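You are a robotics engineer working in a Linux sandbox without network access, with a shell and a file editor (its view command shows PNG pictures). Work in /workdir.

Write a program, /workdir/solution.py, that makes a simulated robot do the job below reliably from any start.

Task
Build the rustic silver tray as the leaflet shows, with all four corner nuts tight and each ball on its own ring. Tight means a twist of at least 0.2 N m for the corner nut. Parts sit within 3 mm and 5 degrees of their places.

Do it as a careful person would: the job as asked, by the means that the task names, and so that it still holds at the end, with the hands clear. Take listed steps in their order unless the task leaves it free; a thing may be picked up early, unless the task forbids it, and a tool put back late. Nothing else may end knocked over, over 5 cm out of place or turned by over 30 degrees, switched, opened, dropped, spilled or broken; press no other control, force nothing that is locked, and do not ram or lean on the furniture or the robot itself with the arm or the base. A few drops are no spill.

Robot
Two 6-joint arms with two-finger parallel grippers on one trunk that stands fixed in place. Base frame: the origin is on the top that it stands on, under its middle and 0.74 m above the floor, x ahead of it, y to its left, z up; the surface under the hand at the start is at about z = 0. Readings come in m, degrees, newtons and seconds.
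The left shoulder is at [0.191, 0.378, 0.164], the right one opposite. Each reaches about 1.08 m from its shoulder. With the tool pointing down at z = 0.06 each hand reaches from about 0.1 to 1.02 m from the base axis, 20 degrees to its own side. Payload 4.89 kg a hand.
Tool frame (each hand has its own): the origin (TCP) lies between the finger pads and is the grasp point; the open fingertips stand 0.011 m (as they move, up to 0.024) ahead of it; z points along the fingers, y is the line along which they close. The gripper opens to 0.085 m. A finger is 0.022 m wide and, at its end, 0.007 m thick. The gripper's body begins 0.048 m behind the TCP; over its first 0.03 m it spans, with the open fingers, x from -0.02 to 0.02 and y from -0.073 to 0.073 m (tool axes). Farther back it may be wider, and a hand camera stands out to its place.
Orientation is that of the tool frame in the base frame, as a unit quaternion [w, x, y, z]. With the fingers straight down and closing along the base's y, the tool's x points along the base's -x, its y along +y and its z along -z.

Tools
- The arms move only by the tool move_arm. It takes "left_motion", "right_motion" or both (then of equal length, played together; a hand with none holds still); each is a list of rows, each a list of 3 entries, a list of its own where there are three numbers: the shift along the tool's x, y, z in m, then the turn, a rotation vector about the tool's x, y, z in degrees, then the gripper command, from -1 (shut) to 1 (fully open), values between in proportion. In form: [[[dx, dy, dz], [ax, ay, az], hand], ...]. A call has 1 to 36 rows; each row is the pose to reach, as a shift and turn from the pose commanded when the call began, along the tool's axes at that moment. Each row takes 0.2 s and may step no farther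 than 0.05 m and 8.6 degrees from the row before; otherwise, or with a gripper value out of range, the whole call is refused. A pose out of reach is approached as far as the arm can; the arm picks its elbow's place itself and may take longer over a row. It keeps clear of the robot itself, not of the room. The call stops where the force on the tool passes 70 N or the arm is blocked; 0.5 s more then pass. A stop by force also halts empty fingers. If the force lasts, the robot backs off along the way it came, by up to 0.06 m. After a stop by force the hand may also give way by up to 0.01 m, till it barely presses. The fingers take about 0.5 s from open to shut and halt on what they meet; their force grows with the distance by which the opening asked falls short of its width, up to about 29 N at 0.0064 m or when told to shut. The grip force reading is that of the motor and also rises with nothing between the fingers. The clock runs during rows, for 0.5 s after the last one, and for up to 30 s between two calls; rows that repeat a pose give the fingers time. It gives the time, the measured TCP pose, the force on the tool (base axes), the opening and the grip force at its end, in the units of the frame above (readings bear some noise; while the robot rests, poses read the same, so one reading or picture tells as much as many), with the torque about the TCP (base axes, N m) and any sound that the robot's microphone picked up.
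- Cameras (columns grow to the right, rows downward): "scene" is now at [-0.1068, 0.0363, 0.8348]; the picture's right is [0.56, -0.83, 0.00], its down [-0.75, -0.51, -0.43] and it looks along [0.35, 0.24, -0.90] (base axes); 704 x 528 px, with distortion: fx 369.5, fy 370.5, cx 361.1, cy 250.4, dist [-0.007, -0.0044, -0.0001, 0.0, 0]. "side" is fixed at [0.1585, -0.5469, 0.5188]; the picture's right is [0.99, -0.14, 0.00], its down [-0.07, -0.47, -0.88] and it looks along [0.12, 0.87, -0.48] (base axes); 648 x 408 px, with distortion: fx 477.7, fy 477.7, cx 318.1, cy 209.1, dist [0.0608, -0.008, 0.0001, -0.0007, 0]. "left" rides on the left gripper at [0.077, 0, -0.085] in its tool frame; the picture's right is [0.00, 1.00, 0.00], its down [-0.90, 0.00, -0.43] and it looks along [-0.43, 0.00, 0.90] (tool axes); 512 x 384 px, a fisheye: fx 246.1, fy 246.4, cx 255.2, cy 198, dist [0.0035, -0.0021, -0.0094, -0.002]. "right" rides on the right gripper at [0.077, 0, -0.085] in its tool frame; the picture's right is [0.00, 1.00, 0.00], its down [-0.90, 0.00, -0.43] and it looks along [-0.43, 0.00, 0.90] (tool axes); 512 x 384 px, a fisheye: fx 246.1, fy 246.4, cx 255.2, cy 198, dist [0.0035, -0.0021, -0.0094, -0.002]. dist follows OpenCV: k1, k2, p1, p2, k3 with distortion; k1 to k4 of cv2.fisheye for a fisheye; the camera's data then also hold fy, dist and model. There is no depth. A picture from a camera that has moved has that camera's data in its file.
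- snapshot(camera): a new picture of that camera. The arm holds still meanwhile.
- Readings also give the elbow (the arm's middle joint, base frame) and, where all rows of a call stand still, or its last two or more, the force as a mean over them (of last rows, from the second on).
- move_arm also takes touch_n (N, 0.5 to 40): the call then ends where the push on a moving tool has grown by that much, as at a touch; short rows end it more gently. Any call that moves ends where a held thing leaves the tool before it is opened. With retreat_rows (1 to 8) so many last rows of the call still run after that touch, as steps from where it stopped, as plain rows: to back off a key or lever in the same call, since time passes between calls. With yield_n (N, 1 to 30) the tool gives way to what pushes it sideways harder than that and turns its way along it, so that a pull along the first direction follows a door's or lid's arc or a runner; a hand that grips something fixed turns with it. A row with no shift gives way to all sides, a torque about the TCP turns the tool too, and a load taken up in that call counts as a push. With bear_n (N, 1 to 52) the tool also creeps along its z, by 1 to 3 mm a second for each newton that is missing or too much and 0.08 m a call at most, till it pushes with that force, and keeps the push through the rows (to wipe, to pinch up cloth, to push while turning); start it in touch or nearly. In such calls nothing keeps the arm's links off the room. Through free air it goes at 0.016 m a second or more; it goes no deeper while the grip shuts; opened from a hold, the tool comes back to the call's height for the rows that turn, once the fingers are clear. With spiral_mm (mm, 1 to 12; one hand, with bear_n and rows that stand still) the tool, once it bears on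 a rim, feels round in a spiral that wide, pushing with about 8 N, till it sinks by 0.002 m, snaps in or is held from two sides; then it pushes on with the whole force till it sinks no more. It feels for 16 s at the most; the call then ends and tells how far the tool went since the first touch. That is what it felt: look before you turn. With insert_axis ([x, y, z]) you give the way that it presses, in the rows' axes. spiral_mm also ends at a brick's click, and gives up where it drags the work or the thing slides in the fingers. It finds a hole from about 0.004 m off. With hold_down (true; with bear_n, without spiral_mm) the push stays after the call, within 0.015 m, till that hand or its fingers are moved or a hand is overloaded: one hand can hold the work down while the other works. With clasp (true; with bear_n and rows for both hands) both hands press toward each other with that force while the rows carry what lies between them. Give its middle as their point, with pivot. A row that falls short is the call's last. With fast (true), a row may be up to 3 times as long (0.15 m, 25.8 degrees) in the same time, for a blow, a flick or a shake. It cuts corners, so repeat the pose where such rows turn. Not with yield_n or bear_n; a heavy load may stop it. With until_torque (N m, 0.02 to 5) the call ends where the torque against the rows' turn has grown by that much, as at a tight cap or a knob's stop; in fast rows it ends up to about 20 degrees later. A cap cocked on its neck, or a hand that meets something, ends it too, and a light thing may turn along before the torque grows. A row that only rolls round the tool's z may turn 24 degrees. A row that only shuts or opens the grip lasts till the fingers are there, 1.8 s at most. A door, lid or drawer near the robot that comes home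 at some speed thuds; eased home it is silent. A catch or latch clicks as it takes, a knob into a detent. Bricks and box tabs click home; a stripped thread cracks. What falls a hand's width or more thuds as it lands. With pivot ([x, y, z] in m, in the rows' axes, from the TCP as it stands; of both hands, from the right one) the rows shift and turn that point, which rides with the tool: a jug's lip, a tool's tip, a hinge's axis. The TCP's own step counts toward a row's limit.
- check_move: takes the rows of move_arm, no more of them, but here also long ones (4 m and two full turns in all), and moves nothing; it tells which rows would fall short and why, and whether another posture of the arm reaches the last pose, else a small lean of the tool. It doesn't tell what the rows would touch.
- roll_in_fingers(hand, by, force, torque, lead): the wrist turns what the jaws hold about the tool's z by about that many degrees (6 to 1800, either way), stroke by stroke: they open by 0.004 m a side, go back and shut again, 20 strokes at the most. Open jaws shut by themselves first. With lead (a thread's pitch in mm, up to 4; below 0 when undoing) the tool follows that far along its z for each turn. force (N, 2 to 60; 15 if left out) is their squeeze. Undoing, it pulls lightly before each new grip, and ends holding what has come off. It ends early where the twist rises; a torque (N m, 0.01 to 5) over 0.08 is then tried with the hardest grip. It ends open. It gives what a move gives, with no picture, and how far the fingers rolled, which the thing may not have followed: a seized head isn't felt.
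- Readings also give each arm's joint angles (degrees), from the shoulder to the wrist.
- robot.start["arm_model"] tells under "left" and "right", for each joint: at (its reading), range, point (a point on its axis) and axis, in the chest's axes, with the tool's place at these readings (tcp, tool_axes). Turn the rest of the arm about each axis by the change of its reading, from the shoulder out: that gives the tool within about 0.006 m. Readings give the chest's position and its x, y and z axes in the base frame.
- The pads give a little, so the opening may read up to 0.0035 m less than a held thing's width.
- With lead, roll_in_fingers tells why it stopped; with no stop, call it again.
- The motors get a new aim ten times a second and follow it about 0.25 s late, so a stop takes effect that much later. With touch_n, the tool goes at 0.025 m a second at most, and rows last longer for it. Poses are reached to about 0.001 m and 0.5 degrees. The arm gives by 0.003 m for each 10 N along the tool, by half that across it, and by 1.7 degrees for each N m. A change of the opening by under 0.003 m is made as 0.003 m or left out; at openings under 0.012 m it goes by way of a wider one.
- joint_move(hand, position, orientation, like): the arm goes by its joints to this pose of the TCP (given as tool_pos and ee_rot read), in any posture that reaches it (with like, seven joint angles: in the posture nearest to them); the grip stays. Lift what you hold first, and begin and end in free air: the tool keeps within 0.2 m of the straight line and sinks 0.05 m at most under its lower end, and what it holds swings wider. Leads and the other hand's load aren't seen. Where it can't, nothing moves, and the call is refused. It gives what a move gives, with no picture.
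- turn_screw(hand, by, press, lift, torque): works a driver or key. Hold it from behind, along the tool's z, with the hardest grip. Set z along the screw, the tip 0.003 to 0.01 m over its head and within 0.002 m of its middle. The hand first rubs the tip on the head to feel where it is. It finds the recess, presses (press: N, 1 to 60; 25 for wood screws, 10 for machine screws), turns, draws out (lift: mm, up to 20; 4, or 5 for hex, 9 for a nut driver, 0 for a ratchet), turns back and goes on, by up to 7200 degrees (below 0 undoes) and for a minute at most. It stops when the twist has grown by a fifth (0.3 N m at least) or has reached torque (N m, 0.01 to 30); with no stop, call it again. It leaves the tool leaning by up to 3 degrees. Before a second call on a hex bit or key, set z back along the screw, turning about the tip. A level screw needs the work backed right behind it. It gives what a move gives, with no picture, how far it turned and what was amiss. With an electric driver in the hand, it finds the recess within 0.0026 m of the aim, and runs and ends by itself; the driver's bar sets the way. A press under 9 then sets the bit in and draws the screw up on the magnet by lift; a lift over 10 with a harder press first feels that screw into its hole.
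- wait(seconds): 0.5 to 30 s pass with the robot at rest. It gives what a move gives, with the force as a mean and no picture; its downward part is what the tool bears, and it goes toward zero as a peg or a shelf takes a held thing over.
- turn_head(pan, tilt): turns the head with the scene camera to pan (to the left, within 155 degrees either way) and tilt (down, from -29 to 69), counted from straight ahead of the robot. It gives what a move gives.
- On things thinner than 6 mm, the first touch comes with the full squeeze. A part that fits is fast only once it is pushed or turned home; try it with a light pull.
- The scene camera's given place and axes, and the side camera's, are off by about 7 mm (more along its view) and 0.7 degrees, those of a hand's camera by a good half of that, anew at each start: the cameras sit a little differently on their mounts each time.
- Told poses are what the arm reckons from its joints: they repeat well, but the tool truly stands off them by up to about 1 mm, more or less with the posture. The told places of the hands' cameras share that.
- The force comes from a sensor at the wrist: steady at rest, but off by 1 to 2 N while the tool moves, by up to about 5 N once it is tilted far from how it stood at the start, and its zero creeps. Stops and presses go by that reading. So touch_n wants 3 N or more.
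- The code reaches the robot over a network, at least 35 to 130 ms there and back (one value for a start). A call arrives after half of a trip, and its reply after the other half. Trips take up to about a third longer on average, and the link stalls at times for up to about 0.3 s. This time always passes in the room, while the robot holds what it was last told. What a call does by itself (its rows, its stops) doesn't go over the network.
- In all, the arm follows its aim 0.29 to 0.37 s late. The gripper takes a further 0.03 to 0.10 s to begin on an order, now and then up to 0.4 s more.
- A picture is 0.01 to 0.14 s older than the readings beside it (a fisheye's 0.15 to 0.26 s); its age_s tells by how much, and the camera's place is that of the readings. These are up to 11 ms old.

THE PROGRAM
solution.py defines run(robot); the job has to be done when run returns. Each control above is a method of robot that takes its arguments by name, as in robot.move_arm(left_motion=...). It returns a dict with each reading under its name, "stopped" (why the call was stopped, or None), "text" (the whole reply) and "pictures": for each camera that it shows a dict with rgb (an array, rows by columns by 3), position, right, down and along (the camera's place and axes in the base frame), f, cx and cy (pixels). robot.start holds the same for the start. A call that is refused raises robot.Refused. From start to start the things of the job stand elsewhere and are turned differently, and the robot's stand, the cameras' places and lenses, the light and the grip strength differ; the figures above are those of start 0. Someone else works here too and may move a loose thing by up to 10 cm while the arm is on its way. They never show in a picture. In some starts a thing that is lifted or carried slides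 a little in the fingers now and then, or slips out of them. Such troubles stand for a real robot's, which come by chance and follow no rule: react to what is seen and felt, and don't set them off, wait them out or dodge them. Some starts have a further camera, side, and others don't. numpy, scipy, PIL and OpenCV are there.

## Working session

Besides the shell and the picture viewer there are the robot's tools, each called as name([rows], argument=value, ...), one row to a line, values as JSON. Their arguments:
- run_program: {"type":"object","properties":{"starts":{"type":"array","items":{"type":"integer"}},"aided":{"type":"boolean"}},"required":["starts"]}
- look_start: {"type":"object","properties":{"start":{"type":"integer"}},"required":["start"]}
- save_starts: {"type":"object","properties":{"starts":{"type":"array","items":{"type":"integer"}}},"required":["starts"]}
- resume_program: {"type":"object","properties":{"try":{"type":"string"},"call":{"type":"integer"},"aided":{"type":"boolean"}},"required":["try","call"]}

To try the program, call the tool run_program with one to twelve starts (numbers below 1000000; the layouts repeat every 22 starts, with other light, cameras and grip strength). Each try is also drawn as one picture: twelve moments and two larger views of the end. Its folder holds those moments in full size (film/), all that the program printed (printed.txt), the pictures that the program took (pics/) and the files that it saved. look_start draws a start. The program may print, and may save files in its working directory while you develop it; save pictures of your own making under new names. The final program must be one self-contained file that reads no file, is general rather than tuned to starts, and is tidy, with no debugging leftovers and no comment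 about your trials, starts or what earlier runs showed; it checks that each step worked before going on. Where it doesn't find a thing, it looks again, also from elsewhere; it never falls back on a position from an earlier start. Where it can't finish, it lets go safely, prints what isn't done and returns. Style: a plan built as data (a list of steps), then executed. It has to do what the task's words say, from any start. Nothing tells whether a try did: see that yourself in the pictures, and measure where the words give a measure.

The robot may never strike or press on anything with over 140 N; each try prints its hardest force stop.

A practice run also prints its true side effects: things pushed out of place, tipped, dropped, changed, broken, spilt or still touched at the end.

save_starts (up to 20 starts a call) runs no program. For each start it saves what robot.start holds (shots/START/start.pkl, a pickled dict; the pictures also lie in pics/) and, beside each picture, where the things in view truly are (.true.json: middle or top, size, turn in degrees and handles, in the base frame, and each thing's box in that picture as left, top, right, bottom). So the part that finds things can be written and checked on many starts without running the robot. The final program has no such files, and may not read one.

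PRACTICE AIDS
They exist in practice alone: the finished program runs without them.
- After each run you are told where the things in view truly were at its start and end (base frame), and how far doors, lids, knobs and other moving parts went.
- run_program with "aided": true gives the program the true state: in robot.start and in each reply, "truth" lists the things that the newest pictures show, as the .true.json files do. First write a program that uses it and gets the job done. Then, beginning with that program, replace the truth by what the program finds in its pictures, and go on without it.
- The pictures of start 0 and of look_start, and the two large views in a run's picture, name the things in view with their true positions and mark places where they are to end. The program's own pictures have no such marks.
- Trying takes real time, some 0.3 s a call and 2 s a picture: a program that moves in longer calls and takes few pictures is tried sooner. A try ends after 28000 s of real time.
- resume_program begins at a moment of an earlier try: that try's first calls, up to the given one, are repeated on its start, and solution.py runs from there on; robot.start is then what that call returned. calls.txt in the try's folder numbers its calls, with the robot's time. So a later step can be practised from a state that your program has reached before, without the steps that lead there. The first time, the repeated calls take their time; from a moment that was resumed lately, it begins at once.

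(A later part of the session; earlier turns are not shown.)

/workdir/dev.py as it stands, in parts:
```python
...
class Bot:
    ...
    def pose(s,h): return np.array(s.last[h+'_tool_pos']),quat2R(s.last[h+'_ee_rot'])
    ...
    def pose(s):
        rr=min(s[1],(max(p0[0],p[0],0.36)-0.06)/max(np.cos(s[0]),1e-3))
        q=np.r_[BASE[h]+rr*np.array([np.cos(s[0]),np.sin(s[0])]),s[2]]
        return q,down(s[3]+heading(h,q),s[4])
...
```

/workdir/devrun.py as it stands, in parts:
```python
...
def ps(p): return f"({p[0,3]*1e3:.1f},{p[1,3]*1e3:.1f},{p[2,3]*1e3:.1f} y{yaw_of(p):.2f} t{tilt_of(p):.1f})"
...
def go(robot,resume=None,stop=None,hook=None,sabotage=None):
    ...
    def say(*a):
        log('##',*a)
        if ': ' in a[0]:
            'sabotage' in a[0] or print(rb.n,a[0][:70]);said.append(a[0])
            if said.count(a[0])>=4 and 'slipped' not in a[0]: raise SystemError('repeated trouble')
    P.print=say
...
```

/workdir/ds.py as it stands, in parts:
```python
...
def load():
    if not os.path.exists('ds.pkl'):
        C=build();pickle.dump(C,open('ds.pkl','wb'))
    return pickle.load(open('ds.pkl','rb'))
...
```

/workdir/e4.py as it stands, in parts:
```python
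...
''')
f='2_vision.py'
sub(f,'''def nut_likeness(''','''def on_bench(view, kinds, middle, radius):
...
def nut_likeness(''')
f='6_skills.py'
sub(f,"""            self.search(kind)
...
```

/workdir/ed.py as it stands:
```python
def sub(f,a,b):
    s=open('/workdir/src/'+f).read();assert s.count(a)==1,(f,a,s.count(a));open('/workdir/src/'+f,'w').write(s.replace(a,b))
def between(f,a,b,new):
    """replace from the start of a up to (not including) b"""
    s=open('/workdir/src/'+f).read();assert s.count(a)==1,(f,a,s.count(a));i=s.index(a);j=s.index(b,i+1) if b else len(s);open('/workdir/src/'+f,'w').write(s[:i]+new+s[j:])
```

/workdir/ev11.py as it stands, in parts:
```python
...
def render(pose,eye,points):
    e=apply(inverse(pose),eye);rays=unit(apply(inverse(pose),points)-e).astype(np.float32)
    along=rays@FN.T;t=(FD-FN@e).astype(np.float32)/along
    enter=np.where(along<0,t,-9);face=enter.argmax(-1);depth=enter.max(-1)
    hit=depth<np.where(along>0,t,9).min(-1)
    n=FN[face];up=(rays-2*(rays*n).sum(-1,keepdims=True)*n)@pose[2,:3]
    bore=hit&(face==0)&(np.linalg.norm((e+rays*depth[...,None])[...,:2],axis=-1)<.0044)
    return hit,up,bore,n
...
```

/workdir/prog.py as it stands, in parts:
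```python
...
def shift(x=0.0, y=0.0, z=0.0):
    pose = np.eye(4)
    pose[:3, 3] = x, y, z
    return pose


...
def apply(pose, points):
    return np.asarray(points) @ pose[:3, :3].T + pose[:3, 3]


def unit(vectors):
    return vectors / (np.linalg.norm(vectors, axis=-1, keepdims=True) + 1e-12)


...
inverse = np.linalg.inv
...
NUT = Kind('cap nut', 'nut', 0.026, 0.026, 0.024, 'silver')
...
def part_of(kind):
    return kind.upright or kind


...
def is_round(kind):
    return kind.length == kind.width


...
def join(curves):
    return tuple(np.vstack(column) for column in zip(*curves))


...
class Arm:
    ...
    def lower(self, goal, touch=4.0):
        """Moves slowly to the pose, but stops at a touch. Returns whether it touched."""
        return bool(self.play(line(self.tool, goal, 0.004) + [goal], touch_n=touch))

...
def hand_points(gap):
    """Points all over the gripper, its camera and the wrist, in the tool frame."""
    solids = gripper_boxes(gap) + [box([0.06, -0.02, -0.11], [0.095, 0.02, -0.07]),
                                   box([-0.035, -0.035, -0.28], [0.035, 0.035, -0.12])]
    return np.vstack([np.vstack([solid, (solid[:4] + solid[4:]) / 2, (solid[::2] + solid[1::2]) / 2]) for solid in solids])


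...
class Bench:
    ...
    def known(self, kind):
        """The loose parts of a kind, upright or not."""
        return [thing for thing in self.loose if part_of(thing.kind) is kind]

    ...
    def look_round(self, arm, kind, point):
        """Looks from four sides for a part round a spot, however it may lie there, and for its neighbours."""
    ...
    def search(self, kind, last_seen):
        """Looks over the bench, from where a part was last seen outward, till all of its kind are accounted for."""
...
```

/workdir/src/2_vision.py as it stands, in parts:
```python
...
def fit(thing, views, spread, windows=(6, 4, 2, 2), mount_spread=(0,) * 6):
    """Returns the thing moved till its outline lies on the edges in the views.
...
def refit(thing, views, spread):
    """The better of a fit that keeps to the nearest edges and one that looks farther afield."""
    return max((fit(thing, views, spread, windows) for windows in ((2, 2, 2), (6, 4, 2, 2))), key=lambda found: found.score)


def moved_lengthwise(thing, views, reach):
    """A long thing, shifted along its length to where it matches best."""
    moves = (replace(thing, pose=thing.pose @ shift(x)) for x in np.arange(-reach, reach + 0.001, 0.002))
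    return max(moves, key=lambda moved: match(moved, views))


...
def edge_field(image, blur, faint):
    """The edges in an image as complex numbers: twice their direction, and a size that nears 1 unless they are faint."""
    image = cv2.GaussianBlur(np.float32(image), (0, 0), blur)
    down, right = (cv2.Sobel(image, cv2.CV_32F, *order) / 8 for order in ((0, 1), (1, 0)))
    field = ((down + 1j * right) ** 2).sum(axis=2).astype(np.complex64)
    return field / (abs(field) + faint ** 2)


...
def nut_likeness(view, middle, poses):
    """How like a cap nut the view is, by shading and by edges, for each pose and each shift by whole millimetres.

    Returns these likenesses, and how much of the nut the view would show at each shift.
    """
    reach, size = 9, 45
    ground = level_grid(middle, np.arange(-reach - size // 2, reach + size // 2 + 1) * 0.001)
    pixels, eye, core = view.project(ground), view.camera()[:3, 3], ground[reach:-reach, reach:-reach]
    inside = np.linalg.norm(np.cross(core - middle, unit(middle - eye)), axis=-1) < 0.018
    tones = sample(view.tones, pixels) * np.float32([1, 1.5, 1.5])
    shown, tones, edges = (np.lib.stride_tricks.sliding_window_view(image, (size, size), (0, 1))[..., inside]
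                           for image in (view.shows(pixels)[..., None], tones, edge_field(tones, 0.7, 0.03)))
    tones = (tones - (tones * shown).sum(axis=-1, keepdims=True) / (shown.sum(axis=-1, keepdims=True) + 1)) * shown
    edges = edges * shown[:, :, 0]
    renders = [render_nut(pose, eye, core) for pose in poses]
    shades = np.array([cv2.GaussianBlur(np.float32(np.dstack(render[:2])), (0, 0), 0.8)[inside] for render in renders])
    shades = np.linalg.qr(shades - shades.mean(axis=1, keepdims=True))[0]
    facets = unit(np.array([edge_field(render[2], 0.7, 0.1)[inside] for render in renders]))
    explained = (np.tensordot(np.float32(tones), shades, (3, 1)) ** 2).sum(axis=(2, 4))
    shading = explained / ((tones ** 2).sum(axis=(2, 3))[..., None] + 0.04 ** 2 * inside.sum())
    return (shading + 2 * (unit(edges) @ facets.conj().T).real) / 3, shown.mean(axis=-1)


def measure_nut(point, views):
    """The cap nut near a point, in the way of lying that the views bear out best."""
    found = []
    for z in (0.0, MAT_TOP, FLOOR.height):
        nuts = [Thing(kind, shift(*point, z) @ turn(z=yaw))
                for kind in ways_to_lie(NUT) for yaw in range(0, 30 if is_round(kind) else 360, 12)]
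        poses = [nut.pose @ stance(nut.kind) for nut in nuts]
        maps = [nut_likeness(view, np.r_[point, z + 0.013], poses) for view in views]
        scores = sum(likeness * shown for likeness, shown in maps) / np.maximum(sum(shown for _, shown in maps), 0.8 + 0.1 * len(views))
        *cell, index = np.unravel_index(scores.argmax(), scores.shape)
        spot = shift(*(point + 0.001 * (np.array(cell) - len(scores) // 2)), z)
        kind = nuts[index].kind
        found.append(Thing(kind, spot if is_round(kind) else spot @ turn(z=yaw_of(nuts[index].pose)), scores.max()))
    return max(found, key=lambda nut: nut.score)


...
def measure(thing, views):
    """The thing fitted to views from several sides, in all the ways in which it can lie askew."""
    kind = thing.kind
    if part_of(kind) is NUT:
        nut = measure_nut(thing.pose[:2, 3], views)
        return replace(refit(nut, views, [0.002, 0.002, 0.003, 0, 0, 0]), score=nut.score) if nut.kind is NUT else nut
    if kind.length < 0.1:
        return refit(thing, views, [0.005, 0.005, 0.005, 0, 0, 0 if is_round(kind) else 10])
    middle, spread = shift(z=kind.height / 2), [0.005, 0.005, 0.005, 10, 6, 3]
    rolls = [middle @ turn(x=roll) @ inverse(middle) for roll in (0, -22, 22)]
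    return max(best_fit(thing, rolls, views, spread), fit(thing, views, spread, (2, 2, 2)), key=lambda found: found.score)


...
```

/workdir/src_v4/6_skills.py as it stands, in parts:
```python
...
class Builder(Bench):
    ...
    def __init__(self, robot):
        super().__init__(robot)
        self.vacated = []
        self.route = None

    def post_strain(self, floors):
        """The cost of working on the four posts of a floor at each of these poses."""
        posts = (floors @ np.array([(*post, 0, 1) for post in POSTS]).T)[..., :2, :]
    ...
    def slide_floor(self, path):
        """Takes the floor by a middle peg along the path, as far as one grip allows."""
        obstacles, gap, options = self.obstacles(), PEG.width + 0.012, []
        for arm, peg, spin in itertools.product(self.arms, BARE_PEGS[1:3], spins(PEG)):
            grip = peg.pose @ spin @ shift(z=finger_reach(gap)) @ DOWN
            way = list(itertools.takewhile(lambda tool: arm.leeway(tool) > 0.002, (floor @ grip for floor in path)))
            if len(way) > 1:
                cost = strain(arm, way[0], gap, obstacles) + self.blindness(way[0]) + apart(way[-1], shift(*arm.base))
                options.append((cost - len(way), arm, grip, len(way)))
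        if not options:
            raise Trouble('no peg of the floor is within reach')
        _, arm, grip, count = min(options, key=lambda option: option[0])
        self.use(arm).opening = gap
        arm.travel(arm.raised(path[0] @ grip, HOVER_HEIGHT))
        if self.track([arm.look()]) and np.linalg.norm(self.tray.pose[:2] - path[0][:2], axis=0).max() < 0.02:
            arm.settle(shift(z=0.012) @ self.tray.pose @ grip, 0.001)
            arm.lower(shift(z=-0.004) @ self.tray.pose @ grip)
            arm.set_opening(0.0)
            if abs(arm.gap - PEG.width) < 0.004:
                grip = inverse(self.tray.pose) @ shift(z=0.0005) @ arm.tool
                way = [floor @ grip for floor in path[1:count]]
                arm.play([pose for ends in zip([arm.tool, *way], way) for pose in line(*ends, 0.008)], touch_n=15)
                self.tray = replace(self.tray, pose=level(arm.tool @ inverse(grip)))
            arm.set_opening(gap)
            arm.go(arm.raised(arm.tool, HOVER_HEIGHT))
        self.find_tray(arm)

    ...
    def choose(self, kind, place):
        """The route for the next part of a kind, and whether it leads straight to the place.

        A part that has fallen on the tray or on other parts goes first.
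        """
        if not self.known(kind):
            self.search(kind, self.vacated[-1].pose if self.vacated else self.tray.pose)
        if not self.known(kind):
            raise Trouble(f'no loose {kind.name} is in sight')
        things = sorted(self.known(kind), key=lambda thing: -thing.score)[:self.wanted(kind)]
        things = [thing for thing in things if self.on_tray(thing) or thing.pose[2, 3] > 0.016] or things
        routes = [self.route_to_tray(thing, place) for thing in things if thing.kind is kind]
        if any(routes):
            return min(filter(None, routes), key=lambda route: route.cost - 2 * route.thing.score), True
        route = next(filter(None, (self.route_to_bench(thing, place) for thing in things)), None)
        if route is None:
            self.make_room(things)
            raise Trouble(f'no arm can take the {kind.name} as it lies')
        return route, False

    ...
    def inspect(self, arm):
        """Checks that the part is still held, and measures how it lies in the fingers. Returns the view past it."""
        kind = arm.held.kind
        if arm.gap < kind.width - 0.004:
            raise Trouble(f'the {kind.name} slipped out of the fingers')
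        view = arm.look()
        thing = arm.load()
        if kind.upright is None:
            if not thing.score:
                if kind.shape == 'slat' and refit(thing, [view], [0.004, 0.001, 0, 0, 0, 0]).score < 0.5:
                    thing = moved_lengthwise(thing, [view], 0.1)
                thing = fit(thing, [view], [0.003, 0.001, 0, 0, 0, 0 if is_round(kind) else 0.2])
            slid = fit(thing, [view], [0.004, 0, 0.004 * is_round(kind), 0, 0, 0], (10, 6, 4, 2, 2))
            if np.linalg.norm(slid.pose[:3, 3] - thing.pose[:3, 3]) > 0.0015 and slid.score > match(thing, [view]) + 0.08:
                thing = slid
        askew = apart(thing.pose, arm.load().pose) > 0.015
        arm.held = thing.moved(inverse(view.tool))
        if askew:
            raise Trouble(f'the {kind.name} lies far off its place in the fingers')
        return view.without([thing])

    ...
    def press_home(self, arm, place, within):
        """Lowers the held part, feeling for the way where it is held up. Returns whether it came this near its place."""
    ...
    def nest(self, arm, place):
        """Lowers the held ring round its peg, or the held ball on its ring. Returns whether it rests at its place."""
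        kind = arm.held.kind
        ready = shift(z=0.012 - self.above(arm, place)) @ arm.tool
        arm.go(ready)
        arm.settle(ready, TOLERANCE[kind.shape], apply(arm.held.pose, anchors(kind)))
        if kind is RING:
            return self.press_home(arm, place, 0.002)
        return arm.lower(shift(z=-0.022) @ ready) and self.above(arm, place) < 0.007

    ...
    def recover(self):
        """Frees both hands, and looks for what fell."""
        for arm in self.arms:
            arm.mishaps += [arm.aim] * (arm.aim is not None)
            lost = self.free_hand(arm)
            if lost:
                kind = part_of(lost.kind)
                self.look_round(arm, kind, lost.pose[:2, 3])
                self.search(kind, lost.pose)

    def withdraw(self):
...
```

```bash
cd /workdir && cat > ev20.py <<'EOF'
import pickle,numpy as np,sys
D={**pickle.load(open('terms0.pkl','rb')),**pickle.load(open('terms1.pkl','rb'))}
skip={62,63,73,74,76,92,113,114,126,130,143,144,153,85,120,121,124,132,75,150}
def ev(w,bonus=0,verbose=False):
    rows=[]
    for i in sorted(D):
        n,tr,T,tips,o=D[i]
        if i in skip and not verbose: continue
        S=sum(np.float32(T[k])*x for k,x in w.items())/sum(w.values());S=S.reshape(-1,len(tips)).max(0)
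        b={t:S[tips==t].max()+bonus*(t==0) for t in(0,90,121,180)};best=max(b,key=b.get)
        rows.append((i,n,{119:121}.get(tr,tr),best,b,o))
        if verbose and (tr>=0 or i in skip or b[best]>verbose): print(i,n,tr,best,' '.join('%.2f'%x for x in b.values()),'outl %.2f'%o,'<<<' if tr>=0 and rows[-1][2]!=best else '')
    P=[r for r in rows if r[2]>=0];N=[r for r in rows if r[2]<0 and r[0] not in skip]
    marg=sorted(r[4][r[2]]-max(v for t,v in r[4].items() if t!=r[2]) for r in P)
    print(w,'wrong',sum(r[2]!=r[3] for r in P),'margins',np.round(marg[:9],2),'true lo',np.round(sorted(r[4][r[3]] for r in P)[:5],2),'ghost hi',np.round(sorted(-r[4][r[3]] for r in N)[:7],2))
if __name__=='__main__':
  for w in [dict(sh=1,ed=2),dict(ed=1),dict(ei=1),dict(s2=1),{'in':1},dict(s2=1,ed=2),dict(s2=1,ei=2),{'in':1,'ei':2},{'in':1,'ed':2},{'in':1,'s2':1,'ei':3},{'in':1,'s2':1,'ed':3},{'in':1,'s2':2,'ed':4},{'in':1,'sh':1,'ed':3}]: ev(w)
  ev(dict(sh=1,ed=2),0,.3)
EOF
python3 ev20.py
```

```text
{'sh': 1, 'ed': 2} wrong 11 margins [-0.06 -0.06 -0.05 -0.03 -0.03 -0.02 -0.01 -0.01 -0.01] true lo [0.16 0.33 0.34 0.35 0.35] ghost hi [-0.53 -0.39 -0.39 -0.38 -0.38 -0.36 -0.35]
{'ed': 1} wrong 29 margins [-0.18 -0.17 -0.16 -0.16 -0.16 -0.15 -0.13 -0.13 -0.13] true lo [0.17 0.3  0.3  0.34 0.36] ghost hi [-0.54 -0.42 -0.41 -0.4  -0.39 -0.39 -0.38]
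{'ei': 1} wrong 30 margins [-3.28 -0.26 -0.18 -0.17 -0.17 -0.17 -0.16 -0.15 -0.14] true lo [0.33 0.33 0.38 0.39 0.39] ghost hi [-3.18 -2.64 -1.04 -0.99 -0.96 -0.64 -0.62]
{'s2': 1} wrong 17 margins [-0.13 -0.12 -0.1  -0.07 -0.07 -0.07 -0.06 -0.05 -0.03] true lo [0.18 0.28 0.34 0.36 0.36] ghost hi [-0.78 -0.59 -0.57 -0.57 -0.56 -0.56 -0.55]
{'in': 1} wrong 24 margins [-0.66 -0.21 -0.14 -0.13 -0.13 -0.12 -0.12 -0.11 -0.11] true lo [0.25 0.42 0.51 0.53 0.57] ghost hi [-0.83 -0.73 -0.72 -0.71 -0.71 -0.71 -0.7 ]
{'s2': 1, 'ed': 2} wrong 7 margins [-0.06 -0.03 -0.02 -0.02 -0.02 -0.02 -0.01  0.    0.01] true lo [0.16 0.31 0.36 0.37 0.37] ghost hi [-0.55 -0.44 -0.42 -0.42 -0.42 -0.4  -0.4 ]
{'s2': 1, 'ei': 2} wrong 9 margins [-2.19 -0.17 -0.06 -0.03 -0.03 -0.03 -0.02 -0.02 -0.02] true lo [0.32 0.38 0.38 0.39 0.39] ghost hi [-2.17 -1.76 -0.86 -0.81 -0.64 -0.6  -0.52]
{'in': 1, 'ei': 2} wrong 7 margins [-2.42 -0.18 -0.08 -0.03 -0.02 -0.01 -0.01  0.    0.01] true lo [0.38 0.42 0.45 0.45 0.45] ghost hi [-2.07 -1.73 -0.85 -0.83 -0.58 -0.55 -0.51]
{'in': 1, 'ed': 2} wrong 6 margins [-0.14 -0.07 -0.03 -0.02 -0.01 -0.    0.    0.01  0.01] true lo [0.17 0.37 0.39 0.43 0.43] ghost hi [-0.53 -0.43 -0.42 -0.42 -0.42 -0.4  -0.4 ]
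{'in': 1, 's2': 1, 'ei': 3} wrong 7 margins [-2.11 -0.16 -0.07 -0.04 -0.02 -0.01 -0.    0.    0.01] true lo [0.34 0.39 0.41 0.43 0.44] ghost hi [-1.91 -1.56 -0.82 -0.79 -0.59 -0.52 -0.5 ]
{'in': 1, 's2': 1, 'ed': 3} wrong 5 margins [-0.07 -0.07 -0.04 -0.02 -0.01  0.    0.01  0.01  0.01] true lo [0.16 0.34 0.36 0.39 0.41] ghost hi [-0.55 -0.42 -0.42 -0.41 -0.41 -0.4  -0.4 ]
{'in': 1, 's2': 2, 'ed': 4} wrong 6 margins [-0.07 -0.04 -0.04 -0.01 -0.01 -0.    0.01  0.01  0.01] true lo [0.15 0.32 0.36 0.38 0.4 ] ghost hi [-0.56 -0.43 -0.42 -0.42 -0.41 -0.41 -0.4 ]
{'in': 1, 'sh': 1, 'ed': 3} wrong 7 margins [-0.07 -0.07 -0.04 -0.02 -0.01 -0.01 -0.    0.01  0.01] true lo [0.16 0.34 0.35 0.39 0.4 ] ghost hi [-0.52 -0.4  -0.4  -0.4  -0.39 -0.39 -0.38]
0 matfar263 0 0 0.53 0.47 0.44 0.47 outl 0.56 
1 matnear267 0 0 0.59 0.43 0.41 0.39 outl 0.58 
2 matfar286 90 90 0.49 0.62 0.43 0.51 outl 0.46 
3 matnear290 90 90 0.42 0.57 0.40 0.39 outl 0.41 
4 matfar310 119 121 0.31 0.36 0.45 0.29 outl 0.43 
5 matnear314 119 121 0.33 0.34 0.45 0.27 outl 0.38 
6 matfar333 180 180 0.61 0.62 0.53 0.76 outl 0.59 
7 matnear337 180 180 0.35 0.38 0.32 0.66 outl 0.44 
8 matfar356 180 180 0.60 0.61 0.53 0.75 outl 0.58 
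9 matnear360 180 180 0.38 0.41 0.35 0.70 outl 0.44 
10 matfar379 119 121 0.30 0.39 0.51 0.31 outl 0.36 
11 matnear383 119 121 0.37 0.39 0.53 0.37 outl 0.38 
12 woodfar431 0 0 0.54 0.52 0.48 0.49 outl 0.54 
13 woodnear435 0 0 0.50 0.39 0.39 0.32 outl 0.51 
14 33:260 180 180 0.50 0.54 0.45 0.69 outl 0.57 
15 33:270 180 180 0.56 0.58 0.48 0.68 outl 0.52 
16 33:295 180 180 0.54 0.57 0.49 0.73 outl 0.56 
17 33:304 180 180 0.46 0.47 0.40 0.61 outl 0.44 
18 33:332 180 180 0.58 0.62 0.54 0.77 outl 0.58 
19 33:340 180 180 0.51 0.51 0.55 0.69 outl 0.49 
20 33:368 180 180 0.58 0.61 0.55 0.77 outl 0.59 
21 33:376 180 180 0.63 0.65 0.58 0.71 outl 0.60 
22 32.33:500 0 0 0.40 0.36 0.35 0.32 outl 0.46 
23 32.33:514 0 0 0.39 0.33 0.35 0.32 outl 0.54 
24 32.37:500 90 90 0.38 0.46 0.37 0.36 outl 0.33 
25 32.37:514 90 90 0.30 0.42 0.33 0.35 outl 0.34 
26 32.37:542 90 180 0.26 0.34 0.32 0.36 outl 0.33 <<<
27 32.37:677 90 90 0.36 0.45 0.37 0.39 outl 0.35 
28 32.37:681 90 90 0.28 0.39 0.34 0.35 outl 0.31 
29 32.40:461 90 90 0.31 0.41 0.38 0.31 outl 0.43 
30 32.40:473 90 90 0.27 0.45 0.32 0.29 outl 0.38 
31 32.33:701 119 121 0.12 0.15 0.16 0.12 outl 0.45 
32 32.33:747 119 121 0.20 0.27 0.33 0.25 outl 0.43 
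33 32.30:515 90 90 0.52 0.58 0.46 0.55 outl 0.55 
34 32.40:371 0 0 0.50 0.48 0.45 0.48 outl 0.61 
35 32.40:502 0 0 0.54 0.52 0.44 0.51 outl 0.69 
36 32.30:246 0 0 0.52 0.51 0.47 0.49 outl 0.60 
37 32.30:317 0 0 0.54 0.51 0.48 0.49 outl 0.59 
38 32.37:337 0 0 0.59 0.52 0.49 0.50 outl 0.65 
39 32.37:405 0 90 0.54 0.54 0.43 0.50 outl 0.64 <<<
40 32.40:276 0 0 0.59 0.55 0.46 0.50 outl 0.63 
41 32.40:290 0 0 0.59 0.50 0.48 0.44 outl 0.59 
42 32.27:440 0 0 0.56 0.51 0.47 0.49 outl 0.58 
43 32.27:455 0 0 0.56 0.54 0.50 0.50 outl 0.59 
44 32.36:357 0 0 0.56 0.53 0.46 0.48 outl 0.61 
45 32.36:425 0 0 0.54 0.51 0.44 0.43 outl 0.57 
46 30.17:301 0 0 0.52 0.51 0.49 0.50 outl 0.59 
47 30.17:378 0 0 0.55 0.49 0.46 0.51 outl 0.66 
48 35.30:339 0 180 0.40 0.41 0.34 0.46 outl 0.52 <<<
49 35.30:473 0 90 0.37 0.37 0.34 0.35 outl 0.58 <<<
50 35.30:477 0 180 0.39 0.38 0.35 0.44 outl 0.54 <<<
51 35.30:507 0 0 0.39 0.38 0.34 0.36 outl 0.58 
52 35.30:552 0 0 0.55 0.47 0.41 0.47 outl 0.67 
53 35.30:360 0 0 0.41 0.34 0.39 0.39 outl 0.42 
54 35.30:375 0 0 0.45 0.36 0.36 0.35 outl 0.44 
55 35.33:437 0 180 0.33 0.32 0.29 0.34 outl 0.56 <<<
56 35.33:421 0 0 0.36 0.32 0.33 0.29 outl 0.58 
57 35.51:271 90 121 0.30 0.32 0.35 0.28 outl 0.52 <<<
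58 35.51:295 90 121 0.38 0.40 0.41 0.33 outl 0.54 <<<
59 35.51:559 90 121 0.24 0.29 0.35 0.25 outl 0.44 <<<
60 35.30:260 0 90 0.54 0.57 0.49 0.52 outl 0.62 <<<
61 35.30:260 0 180 0.50 0.47 0.43 0.50 outl 0.57 <<<
62 35.33:437? -1 180 0.33 0.31 0.29 0.34 outl 0.56 
63 35.33:437? -1 0 0.51 0.49 0.47 0.44 outl 0.58 
64 35.33:437? -1 180 0.25 0.31 0.31 0.32 outl 0.36 
65 35.33:437? -1 180 0.26 0.35 0.34 0.39 outl 0.17 
66 35.33:437? -1 180 0.28 0.35 0.34 0.38 outl 0.20 
67 35.33:437? -1 121 0.27 0.30 0.34 0.28 outl 0.33 
68 35.33:437? -1 180 0.27 0.31 0.33 0.34 outl 0.21 
69 35.33:437? -1 180 0.21 0.30 0.26 0.31 outl 0.37 
72 35.33:437? -1 121 0.23 0.28 0.31 0.31 outl 0.21 
73 35.30:360? -1 0 0.41 0.33 0.38 0.39 outl 0.42 
74 35.30:360? -1 121 0.17 0.18 0.32 0.12 outl 0.33 
75 35.30:360? -1 121 0.21 0.24 0.24 0.21 outl 0.23 
76 35.30:360? -1 90 0.21 0.28 0.27 0.26 outl 0.42 
79 35.30:360? -1 121 0.16 0.21 0.36 0.08 outl 0.23 
85 35.30:360? -1 121 0.18 0.22 0.24 0.16 outl 0.27 
92 35.51:271? -1 121 0.30 0.32 0.35 0.28 outl 0.52 
113 35.40:501? -1 0 0.48 0.37 0.36 0.47 outl 0.48 
114 35.40:501? -1 121 0.21 0.22 0.24 0.20 outl 0.29 
120 35.40:501? -1 121 0.15 0.17 0.18 0.12 outl 0.29 
121 35.40:501? -1 90 0.15 0.21 0.21 0.17 outl 0.25 
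124 35.40:501? -1 121 0.23 0.23 0.25 0.20 outl 0.29 
126 35.45:515? -1 0 0.43 0.36 0.36 0.39 outl 0.47 
130 35.45:515? -1 121 0.18 0.23 0.24 0.19 outl 0.20 
132 35.45:515? -1 90 0.14 0.16 0.16 0.13 outl 0.21 
143 35.38:491? -1 0 0.49 0.44 0.44 0.46 outl 0.56 
144 35.38:491? -1 0 0.51 0.48 0.45 0.46 outl 0.57 
149 35.38:491? -1 0 0.31 0.28 0.30 0.22 outl 0.25 
150 35.38:491? -1 121 0.18 0.18 0.23 0.15 outl 0.17 
152 35.46:461? -1 180 0.42 0.48 0.47 0.53 outl 0.54 
153 35.46:461? -1 0 0.51 0.46 0.44 0.50 outl 0.53 
155 35.46:461? -1 180 0.21 0.29 0.30 0.32 outl 0.38 
156 35.46:461? -1 180 0.31 0.36 0.34 0.39 outl 0.30 
159 35.46:461? -1 90 0.29 0.35 0.32 0.32 outl 0.41 
160 35.46:461? -1 180 0.28 0.31 0.30 0.34 outl 0.26 
161 35.46:461? -1 90 0.29 0.35 0.31 0.33 outl 0.41 
163 35.46:461? -1 180 0.24 0.36 0.28 0.38 outl 0.30 
164 35.46:461? -1 180 0.17 0.28 0.24 0.32 outl 0.39 
{'sh': 1, 'ed': 2} wrong 11 margins [-0.06 -0.06 -0.05 -0.03 -0.03 -0.02 -0.01 -0.01 -0.01] true lo [0.16 0.33 0.34 0.35 0.35] ghost hi [-0.53 -0.39 -0.39 -0.38 -0.38 -0.36 -0.35]
```

```bash
cd /workdir && python3 - <<'EOF'
from ev20 import *
for w in [dict(sh=1,ed=2),dict(s2=1,ed=2),{'in':1,'ed':2},{'in':1,'s2':1,'ed':3},{'in':1,'sh':1,'ed':3},{'in':1,'sh':1,'ed':4}]:
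    for b in(.02,.04): ev(w,b)
ev({'in':1,'sh':1,'ed':3},.03,.34)
EOF
```

```text
{'sh': 1, 'ed': 2} wrong 7 margins [-0.06 -0.04 -0.03 -0.03 -0.02 -0.01 -0.01  0.01  0.01] true lo [0.16 0.33 0.35 0.35 0.35] ghost hi [-0.53 -0.39 -0.39 -0.38 -0.38 -0.36 -0.35]
{'sh': 1, 'ed': 2} wrong 7 margins [-0.06 -0.03 -0.02 -0.02 -0.02 -0.01 -0.    0.01  0.01] true lo [0.16 0.33 0.35 0.35 0.36] ghost hi [-0.53 -0.39 -0.39 -0.38 -0.38 -0.36 -0.35]
{'s2': 1, 'ed': 2} wrong 6 margins [-0.06 -0.02 -0.02 -0.01 -0.   -0.    0.    0.01  0.01] true lo [0.16 0.31 0.36 0.37 0.37] ghost hi [-0.55 -0.44 -0.42 -0.42 -0.42 -0.4  -0.4 ]
{'s2': 1, 'ed': 2} wrong 4 margins [-0.06 -0.03 -0.02 -0.01  0.    0.01  0.01  0.02  0.02] true lo [0.17 0.31 0.36 0.37 0.37] ghost hi [-0.55 -0.44 -0.42 -0.42 -0.42 -0.41 -0.4 ]
{'in': 1, 'ed': 2} wrong 4 margins [-0.14 -0.07 -0.03 -0.01  0.    0.01  0.01  0.02  0.02] true lo [0.17 0.37 0.39 0.43 0.43] ghost hi [-0.53 -0.43 -0.42 -0.42 -0.42 -0.4  -0.4 ]
{'in': 1, 'ed': 2} wrong 5 margins [-0.14 -0.07 -0.03 -0.03 -0.01  0.    0.01  0.02  0.02] true lo [0.18 0.37 0.39 0.43 0.43] ghost hi [-0.53 -0.45 -0.42 -0.42 -0.42 -0.41 -0.4 ]
{'in': 1, 's2': 1, 'ed': 3} wrong 4 margins [-0.07 -0.07 -0.04 -0.01  0.    0.01  0.01  0.02  0.02] true lo [0.16 0.34 0.36 0.41 0.41] ghost hi [-0.55 -0.42 -0.42 -0.41 -0.41 -0.4  -0.4 ]
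{'in': 1, 's2': 1, 'ed': 3} wrong 5 margins [-0.07 -0.07 -0.04 -0.03 -0.01  0.    0.01  0.02  0.02] true lo [0.17 0.34 0.36 0.41 0.42] ghost hi [-0.56 -0.44 -0.42 -0.41 -0.41 -0.41 -0.4 ]
{'in': 1, 'sh': 1, 'ed': 3} wrong 6 margins [-0.07 -0.07 -0.04 -0.01 -0.01 -0.    0.01  0.01  0.02] true lo [0.16 0.34 0.35 0.39 0.41] ghost hi [-0.52 -0.4  -0.4  -0.4  -0.39 -0.39 -0.38]
{'in': 1, 'sh': 1, 'ed': 3} wrong 6 margins [-0.07 -0.07 -0.04 -0.03 -0.01 -0.01  0.    0.01  0.02] true lo [0.17 0.34 0.35 0.39 0.41] ghost hi [-0.52 -0.41 -0.4  -0.4  -0.39 -0.39 -0.38]
{'in': 1, 'sh': 1, 'ed': 4} wrong 5 margins [-0.07 -0.04 -0.03 -0.01 -0.01  0.01  0.01  0.02  0.02] true lo [0.16 0.35 0.35 0.39 0.4 ] ghost hi [-0.5  -0.4  -0.39 -0.39 -0.39 -0.37 -0.37]
{'in': 1, 'sh': 1, 'ed': 4} wrong 5 margins [-0.07 -0.04 -0.03 -0.03 -0.01  0.01  0.01  0.01  0.02] true lo [0.17 0.35 0.35 0.39 0.4 ] ghost hi [-0.5  -0.4  -0.4  -0.39 -0.39 -0.37 -0.37]
0 matfar263 0 0 0.60 0.51 0.48 0.37 outl 0.56 
1 matnear267 0 0 0.66 0.47 0.43 0.42 outl 0.58 
2 matfar286 90 90 0.56 0.65 0.47 0.43 outl 0.46 
3 matnear290 90 90 0.50 0.61 0.42 0.41 outl 0.41 
4 matfar310 119 121 0.39 0.39 0.49 0.23 outl 0.43 
5 matnear314 119 121 0.39 0.35 0.47 0.30 outl 0.38 
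6 matfar333 180 180 0.63 0.62 0.50 0.72 outl 0.59 
7 matnear337 180 180 0.42 0.40 0.32 0.70 outl 0.44 
8 matfar356 180 180 0.64 0.62 0.51 0.71 outl 0.58 
9 matnear360 180 180 0.45 0.43 0.35 0.73 outl 0.44 
10 matfar379 119 121 0.38 0.43 0.55 0.26 outl 0.36 
11 matnear383 119 121 0.42 0.40 0.57 0.40 outl 0.38 
12 woodfar431 0 0 0.59 0.55 0.51 0.41 outl 0.54 
13 woodnear435 0 0 0.56 0.41 0.40 0.29 outl 0.51 
14 33:260 180 180 0.53 0.54 0.45 0.69 outl 0.57 
15 33:270 180 180 0.54 0.58 0.41 0.67 outl 0.52 
16 33:295 180 180 0.55 0.57 0.48 0.71 outl 0.56 
17 33:304 180 180 0.49 0.48 0.39 0.61 outl 0.44 
18 33:332 180 180 0.62 0.62 0.53 0.75 outl 0.58 
19 33:340 180 180 0.57 0.52 0.52 0.72 outl 0.49 
20 33:368 180 180 0.62 0.60 0.51 0.73 outl 0.59 
21 33:376 180 90 0.65 0.66 0.56 0.59 outl 0.60 <<<
22 32.33:500 0 0 0.44 0.38 0.38 0.26 outl 0.46 
23 32.33:514 0 0 0.46 0.37 0.40 0.23 outl 0.54 
24 32.37:500 90 90 0.44 0.47 0.40 0.32 outl 0.33 
25 32.37:514 90 90 0.34 0.42 0.34 0.31 outl 0.34 
26 32.37:542 90 121 0.31 0.34 0.35 0.23 outl 0.33 <<<
27 32.37:677 90 90 0.40 0.45 0.39 0.28 outl 0.35 
28 32.37:681 90 90 0.34 0.39 0.38 0.24 outl 0.31 
29 32.40:461 90 90 0.38 0.44 0.42 0.25 outl 0.43 
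30 32.40:473 90 90 0.34 0.48 0.37 0.22 outl 0.38 
31 32.33:701 119 0 0.16 0.13 0.16 0.08 outl 0.45 <<<
32 32.33:747 119 121 0.22 0.25 0.34 0.23 outl 0.43 
33 32.30:515 90 90 0.56 0.58 0.50 0.44 outl 0.55 
34 32.40:371 0 0 0.59 0.53 0.50 0.45 outl 0.61 
35 32.40:502 0 0 0.62 0.56 0.48 0.46 outl 0.69 
36 32.30:246 0 0 0.59 0.54 0.51 0.42 outl 0.60 
37 32.30:317 0 0 0.61 0.54 0.52 0.43 outl 0.59 
38 32.37:337 0 0 0.66 0.56 0.53 0.43 outl 0.65 
39 32.37:405 0 0 0.62 0.58 0.49 0.44 outl 0.64 
40 32.40:276 0 0 0.65 0.58 0.50 0.44 outl 0.63 
41 32.40:290 0 0 0.65 0.53 0.52 0.39 outl 0.59 
42 32.27:440 0 0 0.63 0.55 0.51 0.43 outl 0.58 
43 32.27:455 0 0 0.63 0.57 0.54 0.44 outl 0.59 
44 32.36:357 0 0 0.63 0.57 0.50 0.43 outl 0.61 
45 32.36:425 0 0 0.61 0.54 0.48 0.36 outl 0.57 
46 30.17:301 0 0 0.59 0.55 0.52 0.42 outl 0.59 
47 30.17:378 0 0 0.62 0.53 0.51 0.43 outl 0.66 
48 35.30:339 0 0 0.50 0.47 0.40 0.35 outl 0.52 
49 35.30:473 0 0 0.48 0.44 0.41 0.38 outl 0.58 
50 35.30:477 0 0 0.48 0.44 0.41 0.32 outl 0.54 
51 35.30:507 0 0 0.49 0.45 0.41 0.39 outl 0.58 
52 35.30:552 0 0 0.62 0.51 0.46 0.38 outl 0.67 
53 35.30:360 0 0 0.46 0.36 0.42 0.29 outl 0.42 
54 35.30:375 0 0 0.51 0.39 0.41 0.27 outl 0.44 
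55 35.33:437 0 0 0.43 0.37 0.34 0.27 outl 0.56 
56 35.33:421 0 0 0.46 0.39 0.39 0.32 outl 0.58 
57 35.51:271 90 121 0.39 0.37 0.41 0.21 outl 0.52 <<<
58 35.51:295 90 0 0.47 0.45 0.46 0.32 outl 0.54 <<<
59 35.51:559 90 121 0.33 0.35 0.42 0.20 outl 0.44 <<<
60 35.30:260 0 0 0.61 0.60 0.52 0.46 outl 0.62 
61 35.30:260 0 0 0.57 0.51 0.47 0.41 outl 0.57 
62 35.33:437? -1 0 0.43 0.37 0.34 0.27 outl 0.56 
63 35.33:437? -1 0 0.58 0.53 0.51 0.42 outl 0.58 
64 35.33:437? -1 90 0.32 0.36 0.35 0.31 outl 0.36 
65 35.33:437? -1 180 0.34 0.39 0.34 0.40 outl 0.17 
66 35.33:437? -1 90 0.35 0.39 0.35 0.38 outl 0.20 
69 35.33:437? -1 90 0.30 0.35 0.29 0.31 outl 0.37 
73 35.30:360? -1 0 0.46 0.36 0.42 0.29 outl 0.42 
74 35.30:360? -1 90 0.18 0.23 0.20 0.14 outl 0.33 
75 35.30:360? -1 0 0.30 0.28 0.30 0.18 outl 0.23 
76 35.30:360? -1 121 0.25 0.29 0.30 0.20 outl 0.42 
79 35.30:360? -1 121 0.19 0.28 0.34 0.11 outl 0.23 
85 35.30:360? -1 90 0.23 0.25 0.25 0.14 outl 0.27 
92 35.51:271? -1 121 0.39 0.37 0.41 0.21 outl 0.52 
102 35.51:271? -1 90 0.31 0.35 0.31 0.32 outl 0.20 
113 35.40:501? -1 0 0.52 0.39 0.38 0.33 outl 0.48 
114 35.40:501? -1 0 0.26 0.25 0.24 0.16 outl 0.29 
120 35.40:501? -1 0 0.18 0.15 0.14 0.06 outl 0.29 
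121 35.40:501? -1 90 0.21 0.23 0.22 0.15 outl 0.25 
124 35.40:501? -1 0 0.27 0.25 0.24 0.17 outl 0.29 
126 35.45:515? -1 0 0.49 0.38 0.39 0.29 outl 0.47 
130 35.45:515? -1 90 0.27 0.28 0.26 0.21 outl 0.20 
132 35.45:515? -1 0 0.20 0.18 0.18 0.11 outl 0.21 
143 35.38:491? -1 0 0.56 0.49 0.48 0.40 outl 0.56 
144 35.38:491? -1 0 0.58 0.51 0.49 0.40 outl 0.57 
150 35.38:491? -1 121 0.18 0.17 0.22 0.12 outl 0.17 
152 35.46:461? -1 90 0.51 0.52 0.51 0.49 outl 0.54 
153 35.46:461? -1 0 0.58 0.50 0.48 0.39 outl 0.53 
155 35.46:461? -1 90 0.29 0.36 0.34 0.31 outl 0.38 
156 35.46:461? -1 90 0.40 0.40 0.35 0.39 outl 0.30 
159 35.46:461? -1 90 0.36 0.38 0.34 0.29 outl 0.41 
160 35.46:461? -1 0 0.36 0.36 0.31 0.34 outl 0.26 
161 35.46:461? -1 90 0.36 0.39 0.33 0.32 outl 0.41 
163 35.46:461? -1 90 0.33 0.40 0.31 0.39 outl 0.30 
{'in': 1, 'sh': 1, 'ed': 3} wrong 6 margins [-0.07 -0.07 -0.04 -0.02 -0.01 -0.    0.01  0.01  0.01] true lo [0.16 0.34 0.35 0.39 0.41] ghost hi [-0.52 -0.4  -0.4  -0.4  -0.39 -0.39 -0.38]
```

```bash
cd /workdir && cat > e2.py <<'EOF'
from ed import *
between('2_vision.py',"    shades = np.array([cv2.GaussianBlur","def measure_nut",'''    shades = np.array([cv2.GaussianBlur(np.float32(np.dstack(render[:2])), (0, 0), 0.8)[inside] for render in renders])
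    facets = unit(np.array([edge_field(render[2], 0.7, 0.1)[inside] for render in renders]))
    basis = np.linalg.qr(shades - shades.mean(axis=1, keepdims=True))[0]
    explained = (np.tensordot(np.float32(tones), basis, (3, 1)) ** 2).sum(axis=(2, 4))
    shading = explained / ((tones ** 2).sum(axis=(2, 3))[..., None] + 0.04 ** 2 * inside.sum())
    bodies, light = np.float32(shades[..., 0] > 0.5), np.float32(tones[:, :, 0])
    areas = bodies.sum(axis=1)
    gleams = unit((shades[..., 1] - (shades[..., 1] * bodies).sum(axis=1, keepdims=True) / areas[:, None]) * bodies)
    gleam = light @ gleams.T / np.sqrt(light ** 2 @ bodies.T - (light @ bodies.T) ** 2 / areas + 0.05 ** 2 * areas)
    return (shading + gleam + 3 * (unit(edges) @ facets.conj().T).real) / 5, shown.mean(axis=-1)


''')
sub('2_vision.py',"by shading and by edges, for each pose and each shift by whole millimetres.","for each pose and each shift by whole millimetres.")
sub('2_vision.py',"    Returns these likenesses, and how much","    The likeness is made of the shading of the whole spot, the gleam within the nut, and the edges of its facets.\n    Returns these likenesses, and how much")
sub('2_vision.py','''def measure_nut(point, views):
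    """The cap nut near a point, in the way of lying that the views bear out best."""''','''def measure_nut(point, views, expected=None):
    """The cap nut near a point, lying as the views bear out best; in doubt it stands upright, or as expected."""''')
sub('2_vision.py',"        *cell, index = np.unravel_index(scores.argmax(), scores.shape)\n","        scores += [0.03 * (nut.kind is NUT) + 0.03 * (nut.kind is expected) for nut in nuts]\n        *cell, index = np.unravel_index(scores.argmax(), scores.shape)\n")
sub('2_vision.py',"nut = measure_nut(thing.pose[:2, 3], views)","nut = measure_nut(thing.pose[:2, 3], views, kind)")
# slide_floor: back off before the fingers shut
sub('6_skills.py',"            arm.lower(shift(z=-0.004) @ self.tray.pose @ grip)\n","            arm.lower(shift(z=-0.004) @ self.tray.pose @ grip)\n            arm.go(shift(z=0.001) @ arm.tool)\n")
sub('6_skills.py',"grip = inverse(self.tray.pose) @ shift(z=0.0005) @ arm.tool","grip = inverse(self.tray.pose) @ arm.tool")
# inspect
between('6_skills.py',"                if kind.shape == 'slat' and refit(thing","            slid = fit(",'''                spread = [0.003, 0.001, 0, 0, 0, 0 if is_round(kind) else 0.2]
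                thing = fit(thing, [view], spread)
                if kind.shape == 'slat' and thing.score < 0.5:
                    moved = fit(moved_lengthwise(thing, [view], 0.1), [view], spread)
                    thing = moved if moved.score > 0.5 else thing
''')
sub('6_skills.py',"            return self.press_home(arm, place, 0.002)","            overhang = arm.load().pose[2, 3] - apply(arm.tool, hand_points(kind.width))[:, 2].min()\n            return self.press_home(arm, place, 0.002 + max(overhang, 0.0))")
# search only when the part is really wanted
sub('6_skills.py','''                kind = part_of(lost.kind)
                self.look_round(arm, kind, lost.pose[:2, 3])
                self.search(kind, lost.pose)
''','''                self.fallen = lost
                self.look_round(arm, part_of(lost.kind), lost.pose[:2, 3])
''')
sub('6_skills.py','''        if not self.known(kind):
            self.search(kind, self.vacated[-1].pose if self.vacated else self.tray.pose)
''','''        if self.fallen or not self.known(kind):
            self.search(kind, (self.fallen or [self.tray, *self.vacated][-1]).pose)
            self.fallen = None
''')
sub('6_skills.py',"        self.route = None\n\n    def post_strain","        self.route = None\n        self.fallen = None\n\n    def post_strain")
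EOF
python3 e2.py && python3 build.py && sed -i 's/said.count(a\[0\])>=4/said.count(a[0])>=(2 if "no loose" in a[0] else 4)/' devrun.py && cat > ev21.py <<'EOF'
from ds import *
C=load()
for i in [0,2,4,6,10,21,22,24,26,29,33,39,48,49,50,53,55,57,58,60,61][int(sys.argv[1])::2]:
    n,V,p,tr=C[i];t=measure_nut(np.array(p),V);print(i,n,tr,t.kind.tip,ps(t.pose),'%.2f'%t.score)
EOF
sh both.sh ev21.py
```

```text
0 matfar263 0 0.0 (366.2,23.0,8.0 y-0.00 t0.0) 0.60
4 matfar310 119 121 (361.2,21.0,8.0 y72.00 t0.0) 0.49
10 matfar379 119 121 (364.2,26.0,8.0 y120.00 t0.0) 0.55
22 32.33:500 0 0.0 (360.0,-177.0,12.0 y-0.00 t0.0) 0.44
26 32.37:542 90 121 (327.0,-241.0,12.0 y-84.00 t0.0) 0.35
33 32.30:515 90 90 (515.0,-300.0,0.0 y-156.00 t0.0) 0.58
48 35.30:339 0 0.0 (231.2,-509.0,8.0 y-0.00 t0.0) 0.50
50 35.30:477 0 0.0 (232.2,-509.0,0.0 y-0.00 t0.0) 0.48
55 35.33:437 0 0.0 (223.7,-584.0,8.0 y-0.00 t0.0) 0.43
58 35.51:295 90 0.0 (401.0,163.0,0.0 y-0.00 t0.0) 0.47
61 35.30:260 0 0.0 (385.0,-493.5,8.0 y-0.00 t0.0) 0.57
2 matfar286 90 90 (370.2,22.0,8.0 y108.00 t0.0) 0.65
6 matfar333 180 180 (376.2,23.0,8.0 y-0.00 t0.0) 0.72
21 33:376 180 90 (323.0,154.0,12.0 y168.00 t0.0) 0.66
24 32.37:500 90 90 (327.0,-238.0,12.0 y156.00 t0.0) 0.47
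29 32.40:461 90 90 (374.0,417.0,12.0 y-60.00 t0.0) 0.44
39 32.37:405 0 0.0 (499.2,-611.9,8.0 y-0.00 t0.0) 0.62
49 35.30:473 0 0.0 (233.2,-509.0,8.0 y-0.00 t0.0) 0.48
53 35.30:360 0 0.0 (448.0,-241.0,12.0 y-0.00 t0.0) 0.46
57 35.51:271 90 121 (401.0,163.0,0.0 y-96.00 t0.0) 0.41
60 35.30:260 0 0.0 (477.9,-524.0,8.0 y-0.00 t0.0) 0.61
```

```bash
cd /workdir && for s in 30 33 37 38 40 44 45 46 47 51; do grep -B4 "fingers missed" runs/035_start$s/log.txt | grep -E "touch|examine|missed" | cut -c1-150| sed "s/^/$s /"; done; for s in 30 37 38 47; do grep -B9 "fingers missed" runs/035_start$s/log.txt | grep -E "touch|examine|choose" | cut -c1-190| sed "s/^/$s /"; done; python3 vv.py 3 512 35.30:377 35.37:90 35.47:218
```

```text
30 [377]   examine True (448.1,-240.7,9.6 y-0.00 t0.0) 0.45
30 [380]   touch (448.6,-240.8,64.8 y-45.03 t0.3) dz 27.7
30 [390] ## cap nut 2: the fingers missed the cap nut
30 [879]   examine True (451.1,-242.2,10.4 y-0.00 t0.0) 0.38
30 [882]   touch (446.9,-240.9,63.5 y-14.80 t12.3) dz 23.9
30 [892] ## cap nut 4: the fingers missed the cap nut
30 [1126]   examine True (451.3,-240.4,10.8 y-0.00 t0.0) 0.49
30 [1129]   touch (447.7,-237.9,65.5 y149.68 t11.9) dz 25.5
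30 [1139] ## cap nut 4: the fingers missed the cap nut
30 [1188]   examine True (452.2,-240.2,12.0 y-0.00 t0.0) 0.42
30 [1190]   touch (447.6,-238.8,62.8 y-15.12 t11.9) dz 21.5
30 [1200] ## cap nut 4: the fingers missed the cap nut
37 [88]   examine True (367.4,-73.9,8.1 y-0.10 t0.3) 0.94
37 [90]   touch (336.7,-73.7,42.9 y0.11 t0.5) dz 9.2
37 [100] ## layer 1: long slat 2: the fingers missed the long slat
38 [605]   examine True (353.3,47.3,8.2 y-0.00 t0.0) 0.54
38 [618] ## cap nut 3: the fingers missed the cap nut
47 [215]   examine True (367.8,26.3,8.7 y-0.05 t0.6) 0.94
47 [218]   touch (338.1,26.6,42.6 y0.00 t0.3) dz 8.2
47 [228] ## layer 3: long slat 1: the fingers missed the long slat
30 [373] choose cap nut right cost 7.13 (447.9,-241.3,12.0 y-0.00 t0.0) tool (447.9,-241.3,39.5 y-45.00 t0.0) -> (311.1,-78.4,87.5 y51.69 t0.0)
30 [377]   examine True (448.1,-240.7,9.6 y-0.00 t0.0) 0.45
30 [380]   touch (448.6,-240.8,64.8 y-45.03 t0.3) dz 27.7
30 [875] choose cap nut right cost 9.32 (451.0,-242.0,12.0 y-0.00 t0.0) tool (446.4,-240.8,41.2 y-15.00 t12.0) RELAY cap nut (355.7,-472.8,36.4 y105.00 t12.0)
30 [879]   examine True (451.1,-242.2,10.4 y-0.00 t0.0) 0.38
30 [882]   touch (446.9,-240.9,63.5 y-14.80 t12.3) dz 23.9
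30 [1122] choose cap nut right cost 9.61 (452.0,-240.6,12.0 y-0.00 t0.0) tool (447.9,-238.3,41.2 y150.00 t12.0) RELAY cap nut (358.5,-465.9,36.4 y30.00 t12.0)
30 [1126]   examine True (451.3,-240.4,10.8 y-0.00 t0.0) 0.49
30 [1129]   touch (447.7,-237.9,65.5 y149.68 t11.9) dz 25.5
30 [1181] choose cap nut left cost 10.70 (453.0,-239.6,12.0 y-0.00 t0.0) tool (448.4,-238.4,41.2 y-15.00 t12.0) RELAY cap nut (354.4,-463.5,36.4 y-90.00 t12.0)
30 [1188]   examine True (452.2,-240.2,12.0 y-0.00 t0.0) 0.42
30 [1190]   touch (447.6,-238.8,62.8 y-15.12 t11.9) dz 21.5
37 [84] choose long slat right cost 1.80 (367.5,-74.5,8.3 y-0.14 t0.1) tool (337.6,-74.4,34.1 y-0.14 t0.1) -> (335.0,-341.1,37.7 y-6.67 t0.0)
37 [88]   examine True (367.4,-73.9,8.1 y-0.10 t0.3) 0.94
37 [90]   touch (336.7,-73.7,42.9 y0.11 t0.5) dz 9.2
38 [601] choose cap nut left cost 3.41 (353.4,47.1,8.0 y-0.00 t0.0) tool (353.4,47.1,35.5 y-0.00 t0.0) -> (449.5,198.6,87.5 y-5.32 t0.0)
38 [605]   examine True (353.3,47.3,8.2 y-0.00 t0.0) 0.54
47 [211] choose long slat right cost 1.73 (367.9,26.2,10.0 y0.05 t2.9) tool (337.9,25.3,35.8 y0.05 t1.5) -> (429.5,-179.6,61.7 y138.96 t0.0)
47 [215]   examine True (367.8,26.3,8.7 y-0.05 t0.6) 0.94
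47 [218]   touch (338.1,26.6,42.6 y0.00 t0.3) dz 8.2Traceback (most recent call last):
  File "/workdir/vv.py", line 22, in <module>
    a=a.split(':');raw=a[1].endswith('r');v,th=load(rundir(a[0]),int(a[1].rstrip('r')))
                                               ~~~~^^^^^^^^^^^^^^^^^^^^^^^^^^^^^^^^^^^^
  File "/workdir/vv.py", line 11, in load
    p=loadpic(picfile(run,call))
              ~~~~~~~^^^^^^^^^^
  File "/workdir/vv.py", line 7, in picfile
    return dict(zip(sn[::-1],fs[::-1]))[call]
           ~~~~~~~~~~~~~~~~~~~~~~~~~~~~^^^^^^
KeyError: 90
```

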